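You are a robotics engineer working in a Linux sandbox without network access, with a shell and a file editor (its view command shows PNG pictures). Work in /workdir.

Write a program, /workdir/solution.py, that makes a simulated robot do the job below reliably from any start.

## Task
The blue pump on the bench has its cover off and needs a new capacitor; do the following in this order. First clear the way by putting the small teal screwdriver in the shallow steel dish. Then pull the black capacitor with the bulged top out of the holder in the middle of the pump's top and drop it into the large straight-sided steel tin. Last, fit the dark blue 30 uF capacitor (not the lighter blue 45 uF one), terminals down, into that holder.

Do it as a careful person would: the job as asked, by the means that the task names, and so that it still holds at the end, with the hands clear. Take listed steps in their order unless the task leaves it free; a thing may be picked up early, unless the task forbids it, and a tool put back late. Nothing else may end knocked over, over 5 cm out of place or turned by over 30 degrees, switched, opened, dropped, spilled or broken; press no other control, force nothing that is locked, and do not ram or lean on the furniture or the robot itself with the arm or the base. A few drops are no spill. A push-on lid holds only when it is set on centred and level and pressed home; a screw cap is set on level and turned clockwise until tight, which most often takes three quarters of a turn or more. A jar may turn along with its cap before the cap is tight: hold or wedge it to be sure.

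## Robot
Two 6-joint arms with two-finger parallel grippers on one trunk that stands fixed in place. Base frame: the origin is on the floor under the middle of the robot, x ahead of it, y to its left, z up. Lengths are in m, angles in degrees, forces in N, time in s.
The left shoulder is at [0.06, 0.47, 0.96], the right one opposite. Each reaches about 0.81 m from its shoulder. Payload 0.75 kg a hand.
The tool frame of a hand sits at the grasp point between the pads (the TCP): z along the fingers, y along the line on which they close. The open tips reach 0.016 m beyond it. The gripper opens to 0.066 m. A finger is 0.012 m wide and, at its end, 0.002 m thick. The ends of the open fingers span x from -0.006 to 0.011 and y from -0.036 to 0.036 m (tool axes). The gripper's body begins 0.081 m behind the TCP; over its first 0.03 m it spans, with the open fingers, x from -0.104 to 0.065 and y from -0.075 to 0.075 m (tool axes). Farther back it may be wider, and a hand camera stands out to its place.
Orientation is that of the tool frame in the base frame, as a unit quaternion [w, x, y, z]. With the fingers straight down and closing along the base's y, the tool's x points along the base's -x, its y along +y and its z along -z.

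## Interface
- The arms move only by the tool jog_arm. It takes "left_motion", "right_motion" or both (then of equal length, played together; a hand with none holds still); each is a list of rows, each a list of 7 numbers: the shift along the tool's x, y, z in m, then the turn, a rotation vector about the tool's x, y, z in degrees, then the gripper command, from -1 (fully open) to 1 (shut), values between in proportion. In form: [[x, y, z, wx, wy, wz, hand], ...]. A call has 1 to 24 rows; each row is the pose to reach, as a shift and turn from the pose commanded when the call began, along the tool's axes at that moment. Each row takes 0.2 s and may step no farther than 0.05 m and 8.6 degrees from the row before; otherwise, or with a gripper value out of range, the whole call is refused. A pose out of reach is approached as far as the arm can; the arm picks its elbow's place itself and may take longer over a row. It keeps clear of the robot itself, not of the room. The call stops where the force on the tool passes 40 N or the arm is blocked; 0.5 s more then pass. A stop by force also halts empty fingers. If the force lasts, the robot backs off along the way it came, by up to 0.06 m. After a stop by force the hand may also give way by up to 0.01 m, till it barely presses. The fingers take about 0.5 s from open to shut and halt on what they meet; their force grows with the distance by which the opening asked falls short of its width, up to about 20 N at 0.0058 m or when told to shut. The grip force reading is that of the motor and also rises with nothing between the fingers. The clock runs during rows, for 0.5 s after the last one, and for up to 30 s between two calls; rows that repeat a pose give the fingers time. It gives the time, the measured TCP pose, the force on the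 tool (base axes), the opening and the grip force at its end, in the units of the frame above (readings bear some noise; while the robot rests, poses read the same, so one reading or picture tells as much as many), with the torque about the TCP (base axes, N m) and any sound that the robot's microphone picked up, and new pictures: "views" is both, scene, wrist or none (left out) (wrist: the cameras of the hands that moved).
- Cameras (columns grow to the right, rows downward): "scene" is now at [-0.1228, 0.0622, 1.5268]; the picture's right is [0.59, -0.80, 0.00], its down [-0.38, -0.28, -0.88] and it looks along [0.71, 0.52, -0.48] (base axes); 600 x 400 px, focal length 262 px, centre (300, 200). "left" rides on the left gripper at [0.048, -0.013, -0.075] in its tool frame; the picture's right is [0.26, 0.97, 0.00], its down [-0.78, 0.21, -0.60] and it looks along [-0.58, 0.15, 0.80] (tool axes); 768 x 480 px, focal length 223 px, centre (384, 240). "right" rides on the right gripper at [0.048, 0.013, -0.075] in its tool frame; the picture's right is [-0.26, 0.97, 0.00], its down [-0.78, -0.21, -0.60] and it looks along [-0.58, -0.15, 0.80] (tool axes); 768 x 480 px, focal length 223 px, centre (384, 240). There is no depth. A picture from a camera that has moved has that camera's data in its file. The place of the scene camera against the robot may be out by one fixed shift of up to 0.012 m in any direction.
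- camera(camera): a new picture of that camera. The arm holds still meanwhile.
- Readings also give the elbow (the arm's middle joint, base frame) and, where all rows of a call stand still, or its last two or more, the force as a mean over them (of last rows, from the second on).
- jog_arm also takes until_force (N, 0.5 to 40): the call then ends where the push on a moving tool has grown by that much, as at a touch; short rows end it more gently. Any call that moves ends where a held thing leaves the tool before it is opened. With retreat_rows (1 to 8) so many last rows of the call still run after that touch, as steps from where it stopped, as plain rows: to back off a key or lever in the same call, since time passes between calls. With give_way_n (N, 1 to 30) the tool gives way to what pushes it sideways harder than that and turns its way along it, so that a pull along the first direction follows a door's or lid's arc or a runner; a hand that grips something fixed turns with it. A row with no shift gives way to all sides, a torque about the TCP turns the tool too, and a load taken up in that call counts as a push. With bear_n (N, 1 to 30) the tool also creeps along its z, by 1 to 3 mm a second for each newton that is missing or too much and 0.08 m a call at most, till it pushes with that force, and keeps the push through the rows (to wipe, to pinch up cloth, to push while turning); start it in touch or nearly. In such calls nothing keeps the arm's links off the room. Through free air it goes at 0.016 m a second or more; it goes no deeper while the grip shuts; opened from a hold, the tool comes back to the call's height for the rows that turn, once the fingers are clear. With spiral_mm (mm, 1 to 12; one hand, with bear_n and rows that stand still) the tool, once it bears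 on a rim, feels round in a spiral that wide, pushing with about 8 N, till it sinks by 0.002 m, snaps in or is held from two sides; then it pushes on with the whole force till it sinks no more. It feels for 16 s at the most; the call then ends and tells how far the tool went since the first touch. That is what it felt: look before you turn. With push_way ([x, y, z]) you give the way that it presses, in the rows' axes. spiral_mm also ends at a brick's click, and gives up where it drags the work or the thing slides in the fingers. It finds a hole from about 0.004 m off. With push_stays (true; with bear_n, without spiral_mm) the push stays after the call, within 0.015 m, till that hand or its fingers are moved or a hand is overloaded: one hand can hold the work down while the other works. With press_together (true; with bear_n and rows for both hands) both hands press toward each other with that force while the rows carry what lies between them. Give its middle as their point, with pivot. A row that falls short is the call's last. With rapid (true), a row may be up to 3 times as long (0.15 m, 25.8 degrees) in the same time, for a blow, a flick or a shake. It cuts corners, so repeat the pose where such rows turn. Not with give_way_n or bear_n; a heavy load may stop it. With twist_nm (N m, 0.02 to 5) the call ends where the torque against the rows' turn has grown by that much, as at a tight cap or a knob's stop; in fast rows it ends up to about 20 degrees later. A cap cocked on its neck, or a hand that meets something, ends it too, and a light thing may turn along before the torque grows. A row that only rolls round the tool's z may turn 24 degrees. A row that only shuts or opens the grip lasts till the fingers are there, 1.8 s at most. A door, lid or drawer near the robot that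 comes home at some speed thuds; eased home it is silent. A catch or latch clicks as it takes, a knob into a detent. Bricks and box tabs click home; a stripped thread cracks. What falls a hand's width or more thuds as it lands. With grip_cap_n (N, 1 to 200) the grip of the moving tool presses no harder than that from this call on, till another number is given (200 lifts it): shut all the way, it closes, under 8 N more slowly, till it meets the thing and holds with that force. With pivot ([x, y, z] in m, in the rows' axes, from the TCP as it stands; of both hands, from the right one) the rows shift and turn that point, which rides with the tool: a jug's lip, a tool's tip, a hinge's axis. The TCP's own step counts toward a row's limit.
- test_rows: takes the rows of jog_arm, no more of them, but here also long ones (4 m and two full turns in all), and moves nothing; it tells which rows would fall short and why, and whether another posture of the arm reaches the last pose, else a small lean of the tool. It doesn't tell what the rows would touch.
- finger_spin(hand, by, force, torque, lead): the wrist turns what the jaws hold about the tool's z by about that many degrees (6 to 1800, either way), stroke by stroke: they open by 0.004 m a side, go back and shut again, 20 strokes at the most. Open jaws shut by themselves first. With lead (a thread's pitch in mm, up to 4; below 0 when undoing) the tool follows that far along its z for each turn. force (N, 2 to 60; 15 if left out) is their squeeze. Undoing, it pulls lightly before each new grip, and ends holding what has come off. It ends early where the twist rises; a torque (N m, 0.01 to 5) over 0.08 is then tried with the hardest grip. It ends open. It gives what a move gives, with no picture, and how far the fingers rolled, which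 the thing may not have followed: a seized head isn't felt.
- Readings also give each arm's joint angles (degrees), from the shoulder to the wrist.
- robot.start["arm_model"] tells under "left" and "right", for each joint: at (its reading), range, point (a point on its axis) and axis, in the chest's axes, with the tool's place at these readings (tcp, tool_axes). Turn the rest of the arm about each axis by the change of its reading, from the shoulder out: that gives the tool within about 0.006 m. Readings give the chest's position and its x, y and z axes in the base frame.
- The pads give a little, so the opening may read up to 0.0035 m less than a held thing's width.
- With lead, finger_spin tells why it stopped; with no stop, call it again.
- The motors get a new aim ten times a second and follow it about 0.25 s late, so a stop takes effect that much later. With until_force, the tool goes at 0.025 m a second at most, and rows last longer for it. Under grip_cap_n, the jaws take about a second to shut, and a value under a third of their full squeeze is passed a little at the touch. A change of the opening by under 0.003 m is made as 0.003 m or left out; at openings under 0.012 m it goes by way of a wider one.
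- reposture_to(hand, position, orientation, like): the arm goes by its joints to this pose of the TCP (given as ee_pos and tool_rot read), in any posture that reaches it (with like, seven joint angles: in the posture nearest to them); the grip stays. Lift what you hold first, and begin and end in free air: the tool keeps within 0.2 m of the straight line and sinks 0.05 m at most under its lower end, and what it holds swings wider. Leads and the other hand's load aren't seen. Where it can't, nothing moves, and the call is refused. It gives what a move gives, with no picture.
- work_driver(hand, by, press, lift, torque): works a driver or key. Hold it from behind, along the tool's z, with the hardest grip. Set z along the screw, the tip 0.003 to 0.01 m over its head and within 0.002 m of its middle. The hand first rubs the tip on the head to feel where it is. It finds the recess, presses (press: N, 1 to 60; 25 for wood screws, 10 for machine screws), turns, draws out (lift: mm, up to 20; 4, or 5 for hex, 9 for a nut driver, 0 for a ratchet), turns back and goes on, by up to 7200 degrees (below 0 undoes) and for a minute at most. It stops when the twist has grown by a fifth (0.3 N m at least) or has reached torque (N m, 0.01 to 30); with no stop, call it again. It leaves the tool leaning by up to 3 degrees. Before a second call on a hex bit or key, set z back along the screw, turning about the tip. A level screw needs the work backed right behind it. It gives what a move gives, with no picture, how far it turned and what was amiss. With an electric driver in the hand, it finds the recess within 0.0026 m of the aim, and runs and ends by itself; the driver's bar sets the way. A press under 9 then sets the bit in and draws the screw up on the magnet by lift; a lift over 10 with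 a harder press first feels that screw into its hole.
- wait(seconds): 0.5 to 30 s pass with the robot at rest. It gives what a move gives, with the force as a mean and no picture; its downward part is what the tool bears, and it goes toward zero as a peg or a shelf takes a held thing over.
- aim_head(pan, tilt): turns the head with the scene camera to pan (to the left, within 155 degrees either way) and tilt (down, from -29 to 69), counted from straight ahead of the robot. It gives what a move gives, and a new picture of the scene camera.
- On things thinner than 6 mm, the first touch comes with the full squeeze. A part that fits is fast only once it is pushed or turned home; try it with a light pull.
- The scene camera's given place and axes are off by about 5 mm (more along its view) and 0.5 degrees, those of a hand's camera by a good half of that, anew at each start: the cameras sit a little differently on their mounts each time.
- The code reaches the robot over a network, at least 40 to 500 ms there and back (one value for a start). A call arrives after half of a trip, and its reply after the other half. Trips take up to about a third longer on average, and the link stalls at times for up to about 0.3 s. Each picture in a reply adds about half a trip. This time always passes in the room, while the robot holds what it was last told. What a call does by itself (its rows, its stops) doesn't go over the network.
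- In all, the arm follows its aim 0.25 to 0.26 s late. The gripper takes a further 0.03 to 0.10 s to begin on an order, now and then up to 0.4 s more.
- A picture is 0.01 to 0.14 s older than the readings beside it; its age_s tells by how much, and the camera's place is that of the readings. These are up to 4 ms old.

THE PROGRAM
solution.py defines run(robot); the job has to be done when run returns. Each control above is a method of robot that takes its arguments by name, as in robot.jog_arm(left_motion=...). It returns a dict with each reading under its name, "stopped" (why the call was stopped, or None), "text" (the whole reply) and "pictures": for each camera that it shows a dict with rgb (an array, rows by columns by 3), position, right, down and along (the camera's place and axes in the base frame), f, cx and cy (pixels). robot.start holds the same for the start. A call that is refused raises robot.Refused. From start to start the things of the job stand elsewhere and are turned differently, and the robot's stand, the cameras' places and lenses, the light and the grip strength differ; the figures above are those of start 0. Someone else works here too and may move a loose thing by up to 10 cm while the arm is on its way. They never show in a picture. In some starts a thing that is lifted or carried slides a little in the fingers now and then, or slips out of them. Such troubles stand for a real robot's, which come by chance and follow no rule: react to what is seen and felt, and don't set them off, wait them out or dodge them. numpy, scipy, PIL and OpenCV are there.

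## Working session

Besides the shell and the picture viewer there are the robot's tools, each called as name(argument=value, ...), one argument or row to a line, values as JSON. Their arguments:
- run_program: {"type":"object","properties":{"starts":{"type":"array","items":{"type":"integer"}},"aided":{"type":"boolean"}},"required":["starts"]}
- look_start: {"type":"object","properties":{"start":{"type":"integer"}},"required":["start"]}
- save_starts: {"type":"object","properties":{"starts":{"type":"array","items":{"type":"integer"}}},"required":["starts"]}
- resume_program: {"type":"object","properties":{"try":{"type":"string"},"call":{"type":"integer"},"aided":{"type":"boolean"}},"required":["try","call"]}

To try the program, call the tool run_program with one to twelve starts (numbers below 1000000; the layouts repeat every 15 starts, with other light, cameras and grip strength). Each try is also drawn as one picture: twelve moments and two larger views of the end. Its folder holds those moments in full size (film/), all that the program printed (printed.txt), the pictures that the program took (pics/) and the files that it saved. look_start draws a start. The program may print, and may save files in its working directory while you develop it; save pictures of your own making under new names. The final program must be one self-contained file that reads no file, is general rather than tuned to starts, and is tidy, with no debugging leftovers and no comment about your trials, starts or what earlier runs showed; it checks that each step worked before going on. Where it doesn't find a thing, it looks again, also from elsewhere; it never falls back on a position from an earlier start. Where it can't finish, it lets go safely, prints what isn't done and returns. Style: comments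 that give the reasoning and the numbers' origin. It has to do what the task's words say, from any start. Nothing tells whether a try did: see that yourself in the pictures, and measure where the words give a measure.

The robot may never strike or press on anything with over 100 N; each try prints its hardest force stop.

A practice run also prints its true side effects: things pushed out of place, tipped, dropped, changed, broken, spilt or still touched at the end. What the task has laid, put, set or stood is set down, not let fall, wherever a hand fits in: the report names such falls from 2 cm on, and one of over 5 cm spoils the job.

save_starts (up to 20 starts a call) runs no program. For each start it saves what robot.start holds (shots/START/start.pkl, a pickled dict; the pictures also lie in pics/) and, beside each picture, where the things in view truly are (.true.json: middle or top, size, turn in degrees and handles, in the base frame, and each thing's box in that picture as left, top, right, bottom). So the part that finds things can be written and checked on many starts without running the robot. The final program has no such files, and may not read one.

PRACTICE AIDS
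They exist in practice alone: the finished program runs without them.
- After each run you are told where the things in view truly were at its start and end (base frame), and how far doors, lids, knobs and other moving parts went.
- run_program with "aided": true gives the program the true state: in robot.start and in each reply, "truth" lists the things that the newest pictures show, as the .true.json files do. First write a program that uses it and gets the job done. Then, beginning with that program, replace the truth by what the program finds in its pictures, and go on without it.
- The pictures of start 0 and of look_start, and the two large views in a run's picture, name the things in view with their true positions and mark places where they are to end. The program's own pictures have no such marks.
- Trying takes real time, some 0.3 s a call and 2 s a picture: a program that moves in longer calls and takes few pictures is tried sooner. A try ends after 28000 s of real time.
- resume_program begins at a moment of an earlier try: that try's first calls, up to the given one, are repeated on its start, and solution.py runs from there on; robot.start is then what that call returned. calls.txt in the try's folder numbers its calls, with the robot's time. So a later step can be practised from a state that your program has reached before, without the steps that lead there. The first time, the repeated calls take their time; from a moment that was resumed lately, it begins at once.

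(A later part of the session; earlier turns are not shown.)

```bash
cd /workdir && ls && ls parts dev runs && wc -l parts/*.py && cat parts/00_head.py parts/10_geom.py parts/20_arm.py
```

```text
dev
ov.py
parts
pics
runs
shots
solution.py
start0
dev:
__pycache__
base.py
collect.py
data.py
e1.py
e2.py
e3.py
e4.py
e5.py
e6.py
kin.py
lib.py
mk.sh
mont.py
rec.py
showlog.py
t1.py
t10.py
t11.py
t2.py
t3.py
t4.py
t5.py
t6.py
t7.py
t8.py
t9.py
tail.py

parts:
00_head.py
10_geom.py
20_arm.py
30_plan.py
40_view.py
50_find.py
60_moves.py
70_job.py

runs:
002_start1
003_start1
004_start1
005_start3
006_start14
006_start2
006_start4
006_start5
007_start2
007_start5
008_start1
008_start14
008_start19
008_start30
008_start33
008_start38
008_start42
008_start51
009_start5
   20 parts/00_head.py
   62 parts/10_geom.py
  186 parts/20_arm.py
   82 parts/30_plan.py
  131 parts/40_view.py
  222 parts/50_find.py
  106 parts/60_moves.py
  365 parts/70_job.py
 1174 total
"""Swap the capacitor of the blue pump."""
from dataclasses import dataclass

import cv2
import numpy as np
from scipy.ndimage import map_coordinates, uniform_filter1d
from scipy.sparse.csgraph import dijkstra
from scipy.spatial.transform import Rotation

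DEG = np.pi / 180
UP = np.array([0.0, 0.0, 1.0])

BENCH = 0.780
DECK, DECK_R, FLANGE_R = 1.093, 0.0653, 0.0775
RING_R, HOLDER_DEPTH = 0.0231, 0.044
STUD_XY, STUD_R, STUD_RISE, LUG_R = 0.060, 0.004, 0.022, 0.016
PIPE_AT, PIPE_R, PIPE_TOP = 0.125, 0.026, 1.045
LEAD_AT = 115 * DEG
DISH_R, DISH_TOP, DISH_FLOOR_R, DISH_FLOOR = 0.075, 0.822, 0.0625, 0.792
TIN_R, TIN_TOP, TIN_FLOOR = 0.060, 0.870, 0.785


# ---------------------------------------------------------------- geometry

def unit(v):
    return v / np.linalg.norm(v, axis=-1, keepdims=True)


def turn(rotvec):
    return Rotation.from_rotvec(rotvec).as_matrix()


def turn_of(matrix):
    return Rotation.from_matrix(matrix).as_rotvec()


def about_y(a):
    c, s = np.cos(a), np.sin(a)
    return np.array([[c, 0, s], [0, 1, 0], [-s, 0, c]])


def about_z(a):
    c, s = np.cos(a), np.sin(a)
    return np.array([[c, -s, 0], [s, c, 0], [0, 0, 1]])


def aim(yaw, pitch):
    """Tool axes for fingers that point along yaw and dip by pitch, with the camera on top."""
    return about_z(yaw) @ about_y(np.pi / 2 + pitch) @ about_z(np.pi)


def tilt_to(axis, start=UP):
    """The shortest rotation that takes `start` to `axis`."""
    normal = np.cross(start, axis)
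    return turn(normal / max(np.linalg.norm(normal), 1e-9) * np.arctan2(np.linalg.norm(normal), start @ axis))


def level(angle):
    return np.stack([np.cos(angle), np.sin(angle), np.zeros_like(angle)], -1)


def bearing(v):
    return np.arctan2(v[1], v[0])


def at_height(p, z):
    return np.array([p[0], p[1], z])


def beads(a, b, radius, count):
    """Spheres (x, y, z, r) strung from a to b."""
    return np.c_[np.linspace(a, b, count), np.full(count, radius)]


def placed(spheres, p, R):
    """Spheres given in the frame (p, R), in the base frame."""
    return np.c_[p + spheres[:, :3] @ R.T, spheres[:, 3]]


def apart(a, b):
    """Distance as seen from above."""
    return np.linalg.norm((a - b)[..., :2], axis=-1)


# ---------------------------------------------------------------- the arms

FULL_OPENING = 0.066


class Trouble(Exception):
    """A step did not go as planned; the job looks again and decides anew."""


class Arm:
    """Kinematics, shape and motion of one arm. A posture q is six joint angles in radians."""

    # Half the width of each joint's friction band: a command that turns round has to cross it
    # before the joint follows. Measured by stepping each joint to and fro, and set a quarter
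    # low, as falling short is mended by the next small step while overshooting is not.
    PLAY = np.array([0.08, 0.85, 0.30, 0.10, 0.20, 0.10]) * DEG
    JOINTS = [0, 1, 3, 4, 5, 6]

    def __init__(self, robot, side):
        self.robot, self.side = robot, side
        model = robot.start["arm_model"][side]
        points = np.array(model["point"])
        self.shoulder = points[1] + robot.start["chest position"]
        self.upper = np.linalg.norm(points[3] - points[1])
        self.fore = np.linalg.norm(points[5] - points[3])
        self.wrist = np.linalg.norm(model["tcp"] - points[5])
        # The elbow sits 0.06 m ahead of the 0.3 m upper arm's line.
        self.crank = np.arctan2(0.06, 0.3)
        roll = np.sign(model["axis"][0][2])
        self.signs = np.array([roll, 1, 1, roll, 1, roll])
        # Elbow and wrist always keep some bend: straight, they would not follow a planned path.
        self.limits = (np.array(model["range"])[self.JOINTS] + [4, -4]) * DEG
        self.limits[[2, 4], 0] = self.crank + 12 * DEG, 10 * DEG
        # How the hand is truly turned (in tool axes) and raised against its reading. Both change
        # with the posture and are learnt anew from each picture of a level thing of known height.
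        self.skew, self.rise = np.eye(3), np.zeros(3)
        self.play = np.zeros(6)
        self.opening = FULL_OPENING
        self.read(robot.start)
        self.home = self.q.copy()

    def read(self, reply):
        w, x, y, z = reply[self.side + "_tool_rot"]
        self.width = reply[self.side + "_gripper_width"]
        self.q = np.array(reply[self.side + "_joint angles"])[self.JOINTS] * self.signs * DEG
        self.read_p = np.array(reply[self.side + "_ee_pos"])
        self.read_R = Rotation.from_quat([x, y, z, w]).as_matrix()
        # The pose reading is finer than the joint readings, except near a straight wrist.
        finer = self.solve(self.p, self.R)
        if finer is not None and np.abs(finer - self.q).max() < 2 * DEG:
            self.q = finer

    @property
    def p(self):
        return self.read_p + self.rise

    @property
    def R(self):
        return self.read_R @ self.skew

    # -- kinematics

    def frames(self, q):
        """Elbow, wrist, TCP and tool axes, as they would be read."""
        base = about_z(q[0])
        elbow = self.shoulder + base @ about_y(q[1] + self.crank)[:, 2] * self.upper
        fore = base @ about_y(q[1] + q[2])
        wrist = elbow + fore[:, 2] * self.fore
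        R = fore @ about_z(q[3]) @ about_y(q[4]) @ about_z(q[5])
        return elbow, wrist, wrist + R[:, 2] * self.wrist, R

    def pose(self, q):
        p, R = self.frames(q)[2:]
        return p + self.rise, R @ self.skew

    def solve(self, p, R):
        """The elbow-up posture for a pose; None if it is out of reach."""
        R = R @ self.skew.T
        w = p - self.rise - R[:, 2] * self.wrist - self.shoulder
        d = np.linalg.norm(w)
        if not 0.12 < d < self.upper + self.fore:
            return None
        lean = np.arctan2(np.hypot(w[0], w[1]), w[2])
        unequal = self.upper ** 2 - self.fore ** 2
        upper = lean - np.arccos((d * d + unequal) / (2 * self.upper * d)) - self.crank
        fore = lean + np.arccos((d * d - unequal) / (2 * self.fore * d))
        M = (about_z(bearing(w)) @ about_y(fore)).T @ R
        q = np.array([bearing(w), upper, fore - upper, np.arctan2(M[1, 2], M[0, 2]),
                      np.arccos(min(M[2, 2], 1)), np.arctan2(M[2, 1], -M[2, 0])])
        return q if (q > self.limits[:, 0]).all() and (q < self.limits[:, 1]).all() else None

    def strain(self, q):
        """0 in an easy posture, rising to 1 for each joint that nears a limit."""
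        room = np.minimum(q - self.limits[:, 0], self.limits[:, 1] - q)
        return (np.maximum(1 - room / (np.array([10, 10, 35, 20, 25, 15]) * DEG), 0) ** 2).sum()

    # -- shape

    def fingers(self, opening, count=6):
        """Spheres that cover the fingers, in tool axes (outlines taken from side views of them)."""
        parts = []
        for side in (1, -1):
            for t in np.linspace(0, 1, count):
                r = 0.003 + 0.009 * t
                y, z = side * (opening / 2 + r + 0.005 * t), 0.013 - 0.068 * t
                parts.append(beads([0.007 + 0.006 * t, y, z], [-0.019 * t, y, z], r, 2))
        return np.vstack(parts)

    def hand(self, opening):
        """The fingers, the camera on top, their rail, the body, and the bracket underneath."""
        cube = 0.014 * self.signs[0]
        return np.vstack([self.fingers(opening, 9),
                          beads([0.053, cube, -0.082], [0.02, cube, -0.086], 0.012, 3),
                          beads([-0.004, -0.06, -0.086], [-0.004, 0.06, -0.086], 0.024, 7),
                          beads([-0.01, 0, -0.12], [-0.01, 0, -0.19], 0.036, 3),
                          beads([-0.055, 0, -0.128], [-0.082, 0, -0.12], 0.032, 2)])

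    def body(self, q, shape):
        """Spheres given in tool axes, and those of the forearm, in the base frame."""
        elbow, wrist, p, R = self.frames(q)
        return placed(shape, p + self.rise, R @ self.skew), beads(elbow, wrist, 0.035, 8)

    # -- motion

    def follow(self, path, speed=0.04):
        """Play a path of postures, with at most `speed` metres and 6 degrees a row."""
        knots, goals = [self.q] + list(path), []
        for a, b in zip(knots, knots[1:]):
            probe = [self.pose(q) for q in np.linspace(a, b, 5)]
            span = max(max(np.linalg.norm(p1 - p0) / speed, np.linalg.norm(turn_of(R1 @ R0.T)) / (6 * DEG))
                       for (p0, R0), (p1, R1) in zip(probe, probe[1:]))
            goals += list(np.linspace(a, b, int(max(4 * span, np.abs(b - a).max() / (9 * DEG))) + 2)[1:])
        for first in range(0, len(goals), 18):
            self.send(goals[first:first + 18])

    def send(self, goals, **options):
        """One call. Each joint's command leads by its friction band in the way that it turns."""
        start = previous = self.q
        p0, R0 = self.frames(start + self.play)[2:]
        grip = float(np.clip(1 - 2 * self.opening / FULL_OPENING, -1, 1))
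        play, rows, last = self.play.copy(), [], np.zeros(6)
        for q in goals:
            turning = np.abs(q - previous) > 0.1 * DEG
            play[turning] = (np.sign(q - previous) * self.PLAY)[turning]
            previous = np.where(turning, q, previous)
            p, R = self.frames(q + play)[2:]
            row = np.r_[R0.T @ (p - p0), turn_of(R0.T @ R) / DEG]
            # The interface takes 0.05 m and 8.6 degrees a row.
            parts = int(max(np.linalg.norm((row - last)[:3]) / 0.049, np.linalg.norm((row - last)[3:]) / 8.3)) + 1
            rows += [[*map(float, step), grip] for step in np.linspace(last, row, parts + 1)[1:]]
            last = row
        reply = self.robot.jog_arm(**{self.side + "_motion": rows[:24]}, **options)
        self.read(reply)
        followed = (np.abs(self.q - start) > 0.25 * DEG) & (play * (self.q - start) > 0)
        self.play = np.where(followed, play, np.clip(play + goals[-1] - self.q, -self.PLAY, self.PLAY))
        if reply["stopped"] and not options:
            raise Trouble(f"the {self.side} arm was stopped: {reply['stopped']}")
        return reply

    def slide(self, p, R=None, speed=0.012):
        """Take the TCP straight to a pose near by."""
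        p0, R0 = self.p, self.R
        swing = np.zeros(3) if R is None else turn_of(R @ R0.T)
        count = int(max(np.linalg.norm(p - p0) / 0.012, np.linalg.norm(swing) / (4 * DEG))) + 1
        path = [self.solve(p0 + s * (p - p0), turn(s * swing) @ R0) for s in np.arange(1, count + 1) / count]
        if any(q is None for q in path) or np.abs(np.diff([self.q, *path], axis=0)).max() > 40 * DEG:
            raise Trouble("a pose is out of reach")
        self.follow(path, speed)

    def settle(self, p, R, within=0.0015, tries=5):
        """Slide to a pose, and again until the reading is there."""
        for _ in range(tries):
            if np.linalg.norm(self.p - p) < within and np.linalg.norm(turn_of(R @ self.R.T)) < 1.2 * DEG:
                return
            self.slide(p, R)

    def press(self, seconds, force, **options):
        """Creep straight down until the hand bears on something with that force."""
        way = [float(v) for v in -UP @ self.read_R]
        return self.send([self.q] * int(seconds / 0.2), bear_n=force, push_way=way, **options)

    def grip(self, opening):
        self.opening = opening
        self.send([self.q] * 4)
```

```bash
cd /workdir && cat parts/30_plan.py parts/40_view.py
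```

```text
# ---------------------------------------------------------------- keeping clear

def post(at, radius, top, hollow=False):
    """An upright cylinder that stands on the bench; a hollow one is only its wall."""
    return [at[0], at[1], radius, top, float(hollow)]


def pump_posts(deck, yaw):
    """The motor, its foot, four lugs with their studs, and the outlet with its flange."""
    posts = [post(deck, FLANGE_R, deck[2]), post(deck, 0.093, 0.90)]
    for k in range(4):
        stud = deck + level(yaw + (k + 0.5) * np.pi / 2) * STUD_XY * 2 ** 0.5
        posts += [post(stud, LUG_R, deck[2] - 0.002), post(stud, STUD_R, deck[2] + STUD_RISE)]
    pipe = deck + level(yaw + np.pi / 2) * PIPE_AT
    return posts + [post(pipe, PIPE_R, PIPE_TOP), post(pipe, 0.048, 0.94)]


@dataclass
class Room:
    """What there is to keep clear of. Only round the job's own `sites` is the bench known to be
    free; elsewhere the hand stays above the tallest thing on it, the 1.07 m switch box."""
    posts: list
    sites: list
    floor: float = BENCH

    def gap(self, spheres):
        """The least distance of any sphere from the posts, the bench and the robot's own table."""
        x, y, z, r = spheres.T
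        px, py, radius, top, hollow = np.array(self.posts).T
        side = np.hypot(x[:, None] - px, y[:, None] - py) - radius
        side, over = np.where(hollow > 0, np.abs(side), side), z[:, None] - top
        away = np.hypot(np.maximum(side, 0), np.maximum(over, 0)) + np.minimum(np.maximum(side, over), 0)
        return (np.minimum(away.min(1), z - np.where(x < 0.21, 0.85, self.floor)) - r).min()

    def clearance(self, arm, q, shape):
        hand, forearm = arm.body(q, shape)
        inside = 0.31 - apart(hand[:, None, :3], np.array(self.sites)).min(1)
        unknown = (np.maximum(inside, hand[:, 2] - 1.08) - hand[:, 3]).min()
        return min(self.gap(np.vstack([hand, forearm])), unknown)


# Roughly how far a radian of each joint takes the hand; the roll counts as it swings the load.
SWEEP = np.array([0.5, 0.5, 0.35, 0.1, 0.2, 0.08])


def route(arm, goal, room, shape):
    """The shortest path of postures to `goal` that keeps 3.5 cm clear, or as much as its ends
    do, by way of stations above and behind both ends. Links are only tested once they are used."""
    nodes = [arm.q, goal]
    for q in (arm.q, goal):
        p, R = arm.pose(q)
        nodes.append(np.r_[q[0], arm.home[1:3], q[3], max(q[4], 45 * DEG), q[5]])
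        nodes += [arm.solve(p + way, R) for up in (0, 0.05, 0.12, 0.22, 0.32)
                  for way in (up * UP, up * UP - 0.06 * R[:, 2], up * UP - 0.13 * level(q[0]))]
    nodes = np.array([q for q in nodes if q is not None])
    gaps = np.array([room.clearance(arm, q, shape) for q in nodes])
    lengths = np.linalg.norm((nodes[:, None] - nodes) * SWEEP, axis=-1) + 0.02
    tight = np.r_[False, False, gaps[2:] < 0.025]
    lengths[tight], lengths[:, tight] = np.inf, np.inf
    free = set()
    while True:
        distance, before = dijkstra(lengths, indices=1, return_predecessors=True)
        if np.isinf(distance[0]):
            raise Trouble("there is no free way for the arm")
        way = [0]
        while way[-1] != 1:
            way.append(before[way[-1]])
        for a, b in zip(way, way[1:]):
            if (a, b) not in free:
                # The margin grows with the distance from a tight end, as does the arm's straying.
                s = np.linspace(0, 1, int(lengths[a, b] / 0.012) + 3)[1:-1]
                ramp = 0.15 * lengths[a, b]
                margins = np.minimum(0.038, np.minimum(gaps[a] + s * ramp, gaps[b] + (1 - s) * ramp)) - 0.004
                if any(room.clearance(arm, nodes[a] + t * (nodes[b] - nodes[a]), shape) < margin
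                       for t, margin in zip(s, margins)):
                    lengths[a, b] = lengths[b, a] = np.inf
                    break
                free.add((a, b))
        else:
            return nodes[way[1:]]


# ---------------------------------------------------------------- pictures

class View:
    """One picture with its camera, and the spheres that are known to block its sight."""

    def __init__(self, picture, blockers=(), arm=None):
        self.eye = np.array(picture["position"], float)
        self.axes = np.array([picture["right"], picture["down"], picture["along"]], float)
        if arm:
            self.mount = (self.eye - arm.read_p) @ arm.read_R, self.axes @ arm.read_R
            self.ride(arm.p, arm.R)
        self.f, self.middle = picture["f"], np.array([picture["cx"], picture["cy"]])
        self.rgb = cv2.GaussianBlur(np.asarray(picture["rgb"], np.float32), (0, 0), 0.7)
        r, g, b = self.rgb.transpose(2, 0, 1)
        # Ratios to the brightness take out shading; the 30 keeps noise in dark parts small.
        total = r + g + b + 30
        self.light = np.log(total)
        self.red = (r - b) / total
        self.blue, self.dark = -self.red, -self.light
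        self.navy, self.teal = (b - g) / total, (g - r) / total
        self.pixels = np.stack(np.meshgrid(np.arange(r.shape[1]), np.arange(r.shape[0])), -1) + 0.5
        self.clear = np.pad(np.ones((r.shape[0] - 6, r.shape[1] - 6), np.uint8), 3)
        self.hide(blockers)

    def hide(self, spheres):
        """Leave out all that the given spheres cover."""
        rays = self.rays(self.pixels[1::2, 1::2])
        free = np.ones(rays.shape[:2], bool)
        for *centre, radius in spheres:
            offset = centre - self.eye
            free &= rays @ offset < np.sqrt(max(offset @ offset - radius ** 2, 0))
        self.clear = self.clear & cv2.resize(free.astype(np.uint8), self.clear.shape[::-1])

    def ride(self, p, R):
        """Put a camera whose place is given in a hand's tool frame where that hand is."""
        eye, axes = self.mount
        self.eye, self.axes = p + R @ eye, axes @ R.T

    def project(self, points):
        seen = (points - self.eye) @ self.axes.T
        return seen[..., :2] / np.maximum(seen[..., 2:], 1e-4) * self.f + self.middle

    def rays(self, pixels):
        flat = (pixels - self.middle) / self.f
        return unit(np.concatenate([flat, np.ones_like(flat[..., :1])], -1) @ self.axes)

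    def on_level(self, pixels, z):
        rays = self.rays(pixels)
        return self.eye + rays * (z - self.eye[2]) / np.minimum(rays[..., 2:], -0.05)

    def sample(self, image, points):
        """The image's values where points of the room appear."""
        at = self.project(points) - 0.5
        return map_coordinates(image, [at[..., 1], at[..., 0]], order=1, mode="nearest")

    def shows(self, points):
        return self.sample(self.clear, points) > 0


@dataclass
class Pose:
    """Place of a round thing: a point on its axis, and the axis."""
    at: np.ndarray
    axis: np.ndarray
    fit: float = 0.0


@dataclass
class Edge:
    """Points on an outline, the outline's direction there, and what marks it in a picture:
    a step down by `contrast` on the way out, or a bright line."""
    points: np.ndarray
    tangents: np.ndarray
    inside: np.ndarray
    image: np.ndarray
    contrast: float
    line: bool = False


def across(axis, hint=(0.3, 0.5, 0.8)):
    a = unit(hint - axis * (axis @ hint))
    return a, np.cross(axis, a)


def circle(at, axis, radius, count=72):
    """Points and tangents."""
    a, b = across(axis)
    angle = np.arange(count)[:, None] * 2 * np.pi / count
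    out = np.cos(angle) * a + np.sin(angle) * b
    return at + radius * out, np.cross(axis, out)


def snap(view, pose, edges_of, reaches, sway):
    """Move a pose until its edges lie on the picture's. Each round looks `reach` pixels to both
    sides of every edge point and solves for a shift and a tilt by robust least squares; `sway`
    is the tilt (radians) that counts like one pixel of misfit. fit is the share of points met."""
    at, axis, fit = pose.at, pose.axis, 0.0
    for reach in reaches:
        rows, gaps, weights, count = [], [], [], 0
        for edge in edges_of(at, axis):
            seen = view.shows(edge.points)
            points, sight = edge.points[seen], edge.points[seen] - view.eye
            out = unit(np.cross(edge.tangents[seen], sight))
            out *= np.sign(((points - edge.inside) * out).sum(1, keepdims=True))
            pixel = np.linalg.norm(sight, axis=1, keepdims=True) / view.f
            steps = np.arange(-reach - 3, reach + 3.01, 0.5)
            profile = view.sample(edge.image, points[:, None] + (out * pixel)[:, None] * steps[:, None])
            if edge.line:
                signal = profile[:, 5:-5] - (profile[:, :-10] + profile[:, 10:]) / 2
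            else:
                signal = profile[:, 3:-7] - profile[:, 7:-3]
            best = signal[:, 1:-1].argmax(1) + 1
            low, top, high = (signal[np.arange(len(best)), best + k] for k in (-1, 0, 1))
            gaps.append(steps[best + 5] + np.clip((high - low) / (4 * (2 * top - low - high) + 1e-9), -0.25, 0.25))
            weights.append(np.clip(top / edge.contrast, 0, 1) ** 2 * (top >= np.maximum(low, high)))
            rows.append(np.c_[out, np.cross(points - at, out)] / pixel)
            count += len(points)
        if count < 12:
            return Pose(pose.at, pose.axis, 0.0)
        rows, gaps, weights = np.vstack(rows), np.concatenate(gaps), np.concatenate(weights)
        stiff = np.diag([1 / 0.02 ** 2] * 3 + [1 / sway ** 2] * 3)
        back = np.r_[pose.at - at, np.cross(axis, pose.axis)]
        step = np.zeros(6)
        for spread in np.geomspace(reach, max(reach / 6, 0.6), 6):
            w = weights / (1 + ((gaps - rows @ step) / spread) ** 2) ** 2
            step = np.linalg.solve(rows.T @ (rows * w[:, None]) + stiff, rows.T @ (w * gaps) + stiff @ back)
        fit = (weights * (np.abs(gaps - rows @ step) < 1.5)).sum() / count
        at, axis = at + step[:3], turn(step[3:]) @ axis
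    return Pose(at, axis, fit)
```

```bash
cd /workdir && cat parts/50_find.py parts/60_moves.py
```

```text
# ---------------------------------------------------------------- finding round things

@dataclass(frozen=True)
class Ring:
    """A circle on a thing, `rise` above its top face, and what marks it in a picture."""
    radius: float
    rise: float
    image: str
    contrast: float
    line: bool = False


# Contrasts are about half of what these edges show in a dim, hazy picture.
DECK_RINGS = (Ring(DECK_R, 0.0, "red", 0.04), Ring(FLANGE_R, 0.0, "blue", 0.04),
              Ring(RING_R, 0.001, "light", 0.2, line=True))
DISH_RINGS = (Ring(DISH_R - 0.002, 0.0, "light", 0.06, line=True), Ring(DISH_R - 0.0015, 0.0, "blue", 0.015),
              Ring(DISH_FLOOR_R, -0.036, "light", 0.1))
TIN_RINGS = (Ring(TIN_R - 0.001, 0.0, "light", 0.1, line=True),)


def level_grid(around, half, cell):
    t = np.arange(-half, half + cell / 2, cell)
    return around + np.stack([*np.meshgrid(t, t, indexing="ij"), np.zeros((len(t), len(t)))], -1)


def ring_votes(view, ring, grid, cell, margin):
    """For each inner cell of a level grid: the share of the ring round it that is marked in
    the picture, and the share that is in sight."""
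    flat = view.sample(getattr(view, ring.image), grid + ring.rise * UP) / ring.contrast
    seen = view.shows(grid + ring.rise * UP)
    count = len(grid) - 2 * margin
    votes, sight = np.zeros((2, count, count))

    def shifted(image, way, extra):
        i, j = np.rint(way[:2] * (ring.radius / cell + extra)).astype(int) + margin
        return image[i:i + count, j:j + count]

    ways = level(np.arange(48) * 2 * np.pi / 48)
    for way in ways:
        inner, on, outer = (shifted(flat, way, extra) for extra in (-2, 0, 2))
        signal = on - np.maximum(inner, outer) if ring.line else inner - outer
        votes += np.clip(signal, -0.5, 1) * shifted(seen, way, 0)
        sight += shifted(seen, way, 0)
    return votes / len(ways), sight / len(ways)


def find_rings(view, rings, around, half, lifts=(0.0,), allowed=None):
    """The best place for an upright round thing within `half` of `around`, at any of the given
    changes of height. Its fit is the vote, less for a thing that is partly hidden."""
    cell = max(np.linalg.norm(around - view.eye) / view.f, 0.0015)
    margin = int(max(ring.radius for ring in rings) / cell) + 4
    grid = level_grid(around, half + margin * cell, cell)
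    inner = grid[margin:-margin, margin:-margin]
    free = True if allowed is None else allowed(inner)
    best = Pose(around, UP, 0.0)
    for lift in lifts:
        votes, sight = np.mean([ring_votes(view, ring, grid + lift * UP, cell, margin) for ring in rings], 0)
        score = votes / np.sqrt(np.maximum(sight, 0.3)) * free
        peak = np.unravel_index(score.argmax(), score.shape)
        if score[peak] > best.fit:
            best = Pose(inner[peak] + lift * UP, UP, score[peak])
    return best


def snap_rings(view, rings, pose, sway):
    def edges(at, axis):
        return [Edge(*circle(at + ring.rise * axis, axis, ring.radius), at + ring.rise * axis,
                     getattr(view, ring.image), ring.contrast, ring.line) for ring in rings]
    return snap(view, pose, edges, (6, 3, 2), sway)


def find_pump(view, around, half):
    """The pump from afar: where a column of its size is steel blue, and the air round it is not."""
    r, g, b = view.rgb.transpose(2, 0, 1)
    steel = (view.blue > np.median(view.blue) + 0.08) & (b - g < 0.62 * (b - r)) & (b - r < 0.55 * b)
    steel = cv2.blur(steel * view.clear.astype(np.float32), (3, 3))
    grid = level_grid(at_height(around, 0.0), half, 0.01)
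    side = unit(np.cross(grid - view.eye, UP))

    def share(offsets, heights):
        return np.mean([view.sample(steel, grid + x * side + z * UP) for x in offsets for z in heights], 0)

    body = np.linspace(BENCH, DECK - 0.05, 10)
    score = (share(np.linspace(-0.06, 0.06, 5), body) - 0.6 * share((-0.11, 0.11), body)
             - 0.4 * share((-0.04, 0, 0.04), (BENCH - 0.13, BENCH - 0.1, DECK, DECK + 0.03)))
    peak = np.unravel_index(score.argmax(), score.shape)
    return Pose(at_height(grid[peak], DECK), UP, score[peak])


def pump_yaw(view, deck):
    """The way that the pump is turned, by the red lead on its deck; None if that is hidden."""
    r, g, b = view.rgb.transpose(2, 0, 1)
    spokes = level(np.arange(360) * DEG) @ tilt_to(deck.axis).T
    points = deck.at + 0.004 * deck.axis + spokes * np.linspace(0.031, 0.043, 5)[:, None, None]
    redness, seen = view.sample((r - g) / (r + g + b + 30), points), view.shows(points)
    if seen.mean() < 0.5:
        return None
    lead = uniform_filter1d(((redness - np.median(redness[seen])) * seen).mean(0), 5, mode="wrap")
    return lead.argmax() * DEG - LEAD_AT if lead.max() > 0.035 else None


# ---------------------------------------------------------------- finding the loose things

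def navy(view):
    """(blue - green) / (blue - red) is about 0.8 on the 30 uF sleeve and 0.5 on the 45 uF one."""
    r, g, b = view.rgb.transpose(2, 0, 1)
    return (b - g > 0.66 * (b - r)) & (b - g > 0.22 * b + 6)


def teal(view):
    """The same ratio is under 0.3 on the screwdriver's handle."""
    r, g, b = view.rgb.transpose(2, 0, 1)
    return (b - g < 0.33 * (b - r) + 8) & (g - r > 0.16 * g + 8) & (b > 0.8 * g)


def black(view):
    """Far darker than the bench, and without a colour of its own."""
    return (view.light < np.percentile(view.light[view.clear > 0], 65) - 0.62) & (np.abs(view.red) < 0.09)


@dataclass
class Thing:
    """A loose thing. Its coloured part is a cylinder; its pose is that cylinder's middle, with
    the axis toward a capacitor's top or the screwdriver's blade."""
    name: str
    radius: float
    half: float
    colour: callable
    image: str
    contrast: float
    blade: float = 0.0
    pose: Pose = None

    def spheres(self, at, axis):
        end = (self.half - self.radius) * axis
        body = beads(at - end, at + end, self.radius, 5)
        if not self.blade:
            return body
        return np.vstack([body, beads(at + end, at + (self.half + self.blade) * axis, 0.0025, 8)[2:]])

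    def resting(self, spot, axis):
        """Its pose when it rests on the level of `spot`, with its middle right above that."""
        spheres = self.spheres(np.zeros(3), axis)
        return Pose(spot - UP * (spheres[:, 2] - spheres[:, 3]).min(), axis)


def outline(view, thing, at, axis):
    """Points and tangents on the silhouette of a thing's cylinder."""
    sight = view.eye - at
    near, beside = across(axis, sight)
    limit = thing.radius / max(sight @ near, thing.radius)
    points, tangents = [], []
    for end in (-1, 1):
        ring, along = circle(at + end * thing.half * axis, axis, thing.radius, 60)
        front = (ring - at) @ near > limit * thing.radius
        keep = front != (end * (sight @ axis) > thing.half)
        side = thing.radius * (limit * near + end * np.sqrt(1 - limit ** 2) * beside)
        line = at + side + np.linspace(-0.9, 0.9, 14 * (limit < 1))[:, None] * thing.half * axis
        points += [ring[keep], line]
        tangents += [along[keep], np.tile(axis, (len(line), 1))]
    return np.vstack(points), np.vstack(tangents)


def filled(view, pixels):
    """The convex hull of pixels, as a mask."""
    hull = cv2.convexHull(np.clip(pixels - 0.5, -2000, 2000).astype(np.float32))
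    return cv2.fillConvexPoly(np.zeros_like(view.clear), np.rint(hull * 16).astype(np.int32), 1, shift=4)


def overlap(view, thing, pose, mask):
    """Intersection over union of a mask and a thing's silhouette, where they are in sight."""
    shape = filled(view, view.project(outline(view, thing, pose.at, pose.axis)[0]))
    return (shape & mask & view.clear).sum() / max(((shape | mask) & view.clear).sum(), 0.6 * shape.sum(), 1)


def patches(view, thing, around):
    """Masks of the patches of a thing's colour that are large enough to be it, with print and
    glare filled in."""
    scale = view.f / np.linalg.norm(around - view.eye)
    gap = int(0.12 * thing.radius * scale) * 2 + 1
    mask = cv2.morphologyEx(thing.colour(view) & view.clear, cv2.MORPH_CLOSE, np.ones((gap, gap), np.uint8))
    count, labels, stats, _ = cv2.connectedComponentsWithStats(mask)
    least = max(0.2 * (thing.radius * scale) ** 2 * np.pi, 5)
    return [filled(view, view.pixels[labels == k]) for k in range(1, count) if stats[k, 4] >= least]


def find_thing(view, thing, around, half):
    """Poses, best first, in which the thing would look like a patch within `half` of `around`
    if it stood or lay on that level. Which end of a lying thing is which is left open."""
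    lying = list(level(np.arange(36) * np.pi / 36))
    found = []
    for mask in patches(view, thing, around):
        middle = view.pixels[mask > 0].mean(0)
        if apart(view.on_level(middle, around[2] + thing.radius), around) > half:
            continue
        for axes in [lying] + [[UP]] * (not thing.blade):
            poses = [thing.resting(around, axis) for axis in axes]
            for pose in poses:
                pose.at = view.on_level(middle, pose.at[2])
                # The near end looms larger, so the silhouette's middle is not the thing's.
                shape = filled(view, view.project(outline(view, thing, pose.at, pose.axis)[0]))
                pose.at = view.on_level(2 * middle - view.pixels[shape > 0].mean(0), pose.at[2])
                pose.fit = overlap(view, thing, pose, mask)
            found.append(max(poses, key=lambda pose: pose.fit))
    return sorted(found, key=lambda pose: -pose.fit)


def snap_thing(view, thing, pose, sway, reaches=(10, 6, 3, 2)):
    def edges(at, axis):
        return [Edge(*outline(view, thing, at, axis), at, getattr(view, thing.image), thing.contrast)]
    return snap(view, pose, edges, reaches, sway)


def blade_way(view, thing, pose):
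    """The axis of a lying screwdriver, turned to the blade: the handle narrows toward it, so
    its area lies nearer to the butt than its ends do."""
    points = view.on_level(view.pixels[thing.colour(view) & (view.clear > 0)], pose.at[2]) - pose.at
    along = points @ pose.axis
    along = along[(np.abs(along) < 1.4 * thing.half) & (np.abs(points @ np.cross(UP, pose.axis)) < 2 * thing.radius)]
    return pose.axis * np.copysign(1, ((along - along.mean()) ** 3).sum())


# ---------------------------------------------------------------- choosing how to hold

YAWS = np.arange(-180, 180, 7.5) * DEG


@dataclass(eq=False)
class Grip:
    """How a thing sits in a hand: its middle and its axis in tool axes."""
    arm: Arm
    at: np.ndarray
    axis: np.ndarray

    def __post_init__(self):
        # The hand's pitch, and the small roll, at which the thing is upright.
        self.pitch = np.arctan2(-self.axis[2], self.axis[0])
        self.roll = tilt_to(unit(self.axis * [1, 0, 1]), self.axis)


def grips_for(thing, arm):
    """The ways to take a thing. A capacitor is held 28 mm above its middle, which keeps the
    fingers over the pump's studs; the thin handle by the very tips, as they meet what it lies on."""
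    pitches = np.arange(-180, 180, 4) * DEG
    axes = np.c_[np.cos(pitches), 0 * pitches, -np.sin(pitches)]
    return [Grip(arm, np.array([0.002, 0, 0.011]) if thing.blade else [0.002, 0, 0] - 0.028 * axis, axis)
            for axis in axes]


@dataclass(eq=False)
class Site:
    """A place where a thing is taken or put. Each of `ways` is (yaw of the hand, lean of the
    thing from upright, cost); `drops` are the heights it may be let go from; `lift` is how far
    it has to rise straight up to come free."""
    spot: np.ndarray
    ways: list
    lift: float = 0.03
    drops: tuple = (0.0,)
    centred: bool = False

    def tcp(self, thing, grip, R):
        axis = R @ grip.axis
        at = thing.resting(self.spot, axis).at
        return at - R @ grip.at - self.centred * thing.blade / 2 * axis * [1, 1, 0]


def upright():
    return [(yaw, 0.0, 0.0) for yaw in YAWS]


def lying(headings, twists=(0,), tilts=(0,)):
    """The fingers may close up to `twists` off square, and the thing be `tilts` off level."""
    return [(heading + (twist + 90 - 90 * way) * DEG, (90 * way + tilt) * DEG, (twist / 30) ** 2 + (tilt / 20) ** 2)
            for heading in headings for way in (1, -1) for twist in twists for tilt in tilts]


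@dataclass
class Move:
    cost: float
    grip: Grip = None
    site: Site = None
    R: np.ndarray = None
    drop: float = 0.0


def stand_off(R, distance):
    """From a hand's goal to where it waits: back along the fingers, and a little higher."""
    return distance * (0.25 * UP - R[:, 2])


def best_move(thing, grip, site, room, opening, near=None):
    """The cheapest way for a hand with this grip to be at a site: far from the joints' limits
    and from all posts, pitched about 45 degrees, and if `near` is given, close to that posture."""
    arm, options = grip.arm, []
    for yaw, lean, cost in site.ways:
        pitch = (grip.pitch + lean) % (2 * np.pi)
        if not 22 * DEG < pitch < 150 * DEG:
            continue
        R = aim(yaw, pitch) @ grip.roll
        if apart(site.spot - arm.wrist * R[:, 2], arm.shoulder) > 0.64:
            continue
        p = site.tcp(thing, grip, R)
        for drop in site.drops:
            postures = []
            for offset in (0, site.lift * UP, stand_off(R, FAR)):
                postures.append(arm.solve(p + drop * UP + offset, R))
                if postures[-1] is None or np.abs(postures[-1] - postures[0]).max() > 80 * DEG:
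                    break
            else:
                total = cost + 20 * drop + max(map(arm.strain, postures)) + 0.4 * (pitch - 45 * DEG) ** 2
                total += 0.1 * postures[0][3] ** 2
                if near is not None:
                    total += 0.6 * np.linalg.norm((postures[0] - near) * SWEEP)
                options.append((total, R, drop, postures[0]))
    # The very tips are left out: they are meant to touch.
    shape = arm.hand(opening)
    shape = np.vstack([shape[shape[:, 2] < 0], thing.spheres(grip.at, grip.axis)[5:] * [1, 1, 1, 0.2]])
    best = Move(np.inf)
    for total, R, drop, q in sorted(options, key=lambda option: option[0]):
        if total >= best.cost:
            break
        gap = room.clearance(arm, q, shape)
        total += 2 * max(1 - gap / 0.016, 0) ** 2
        if gap > 0.002 and total < best.cost:
            best = Move(total, grip, site, R, drop)
    return best
```

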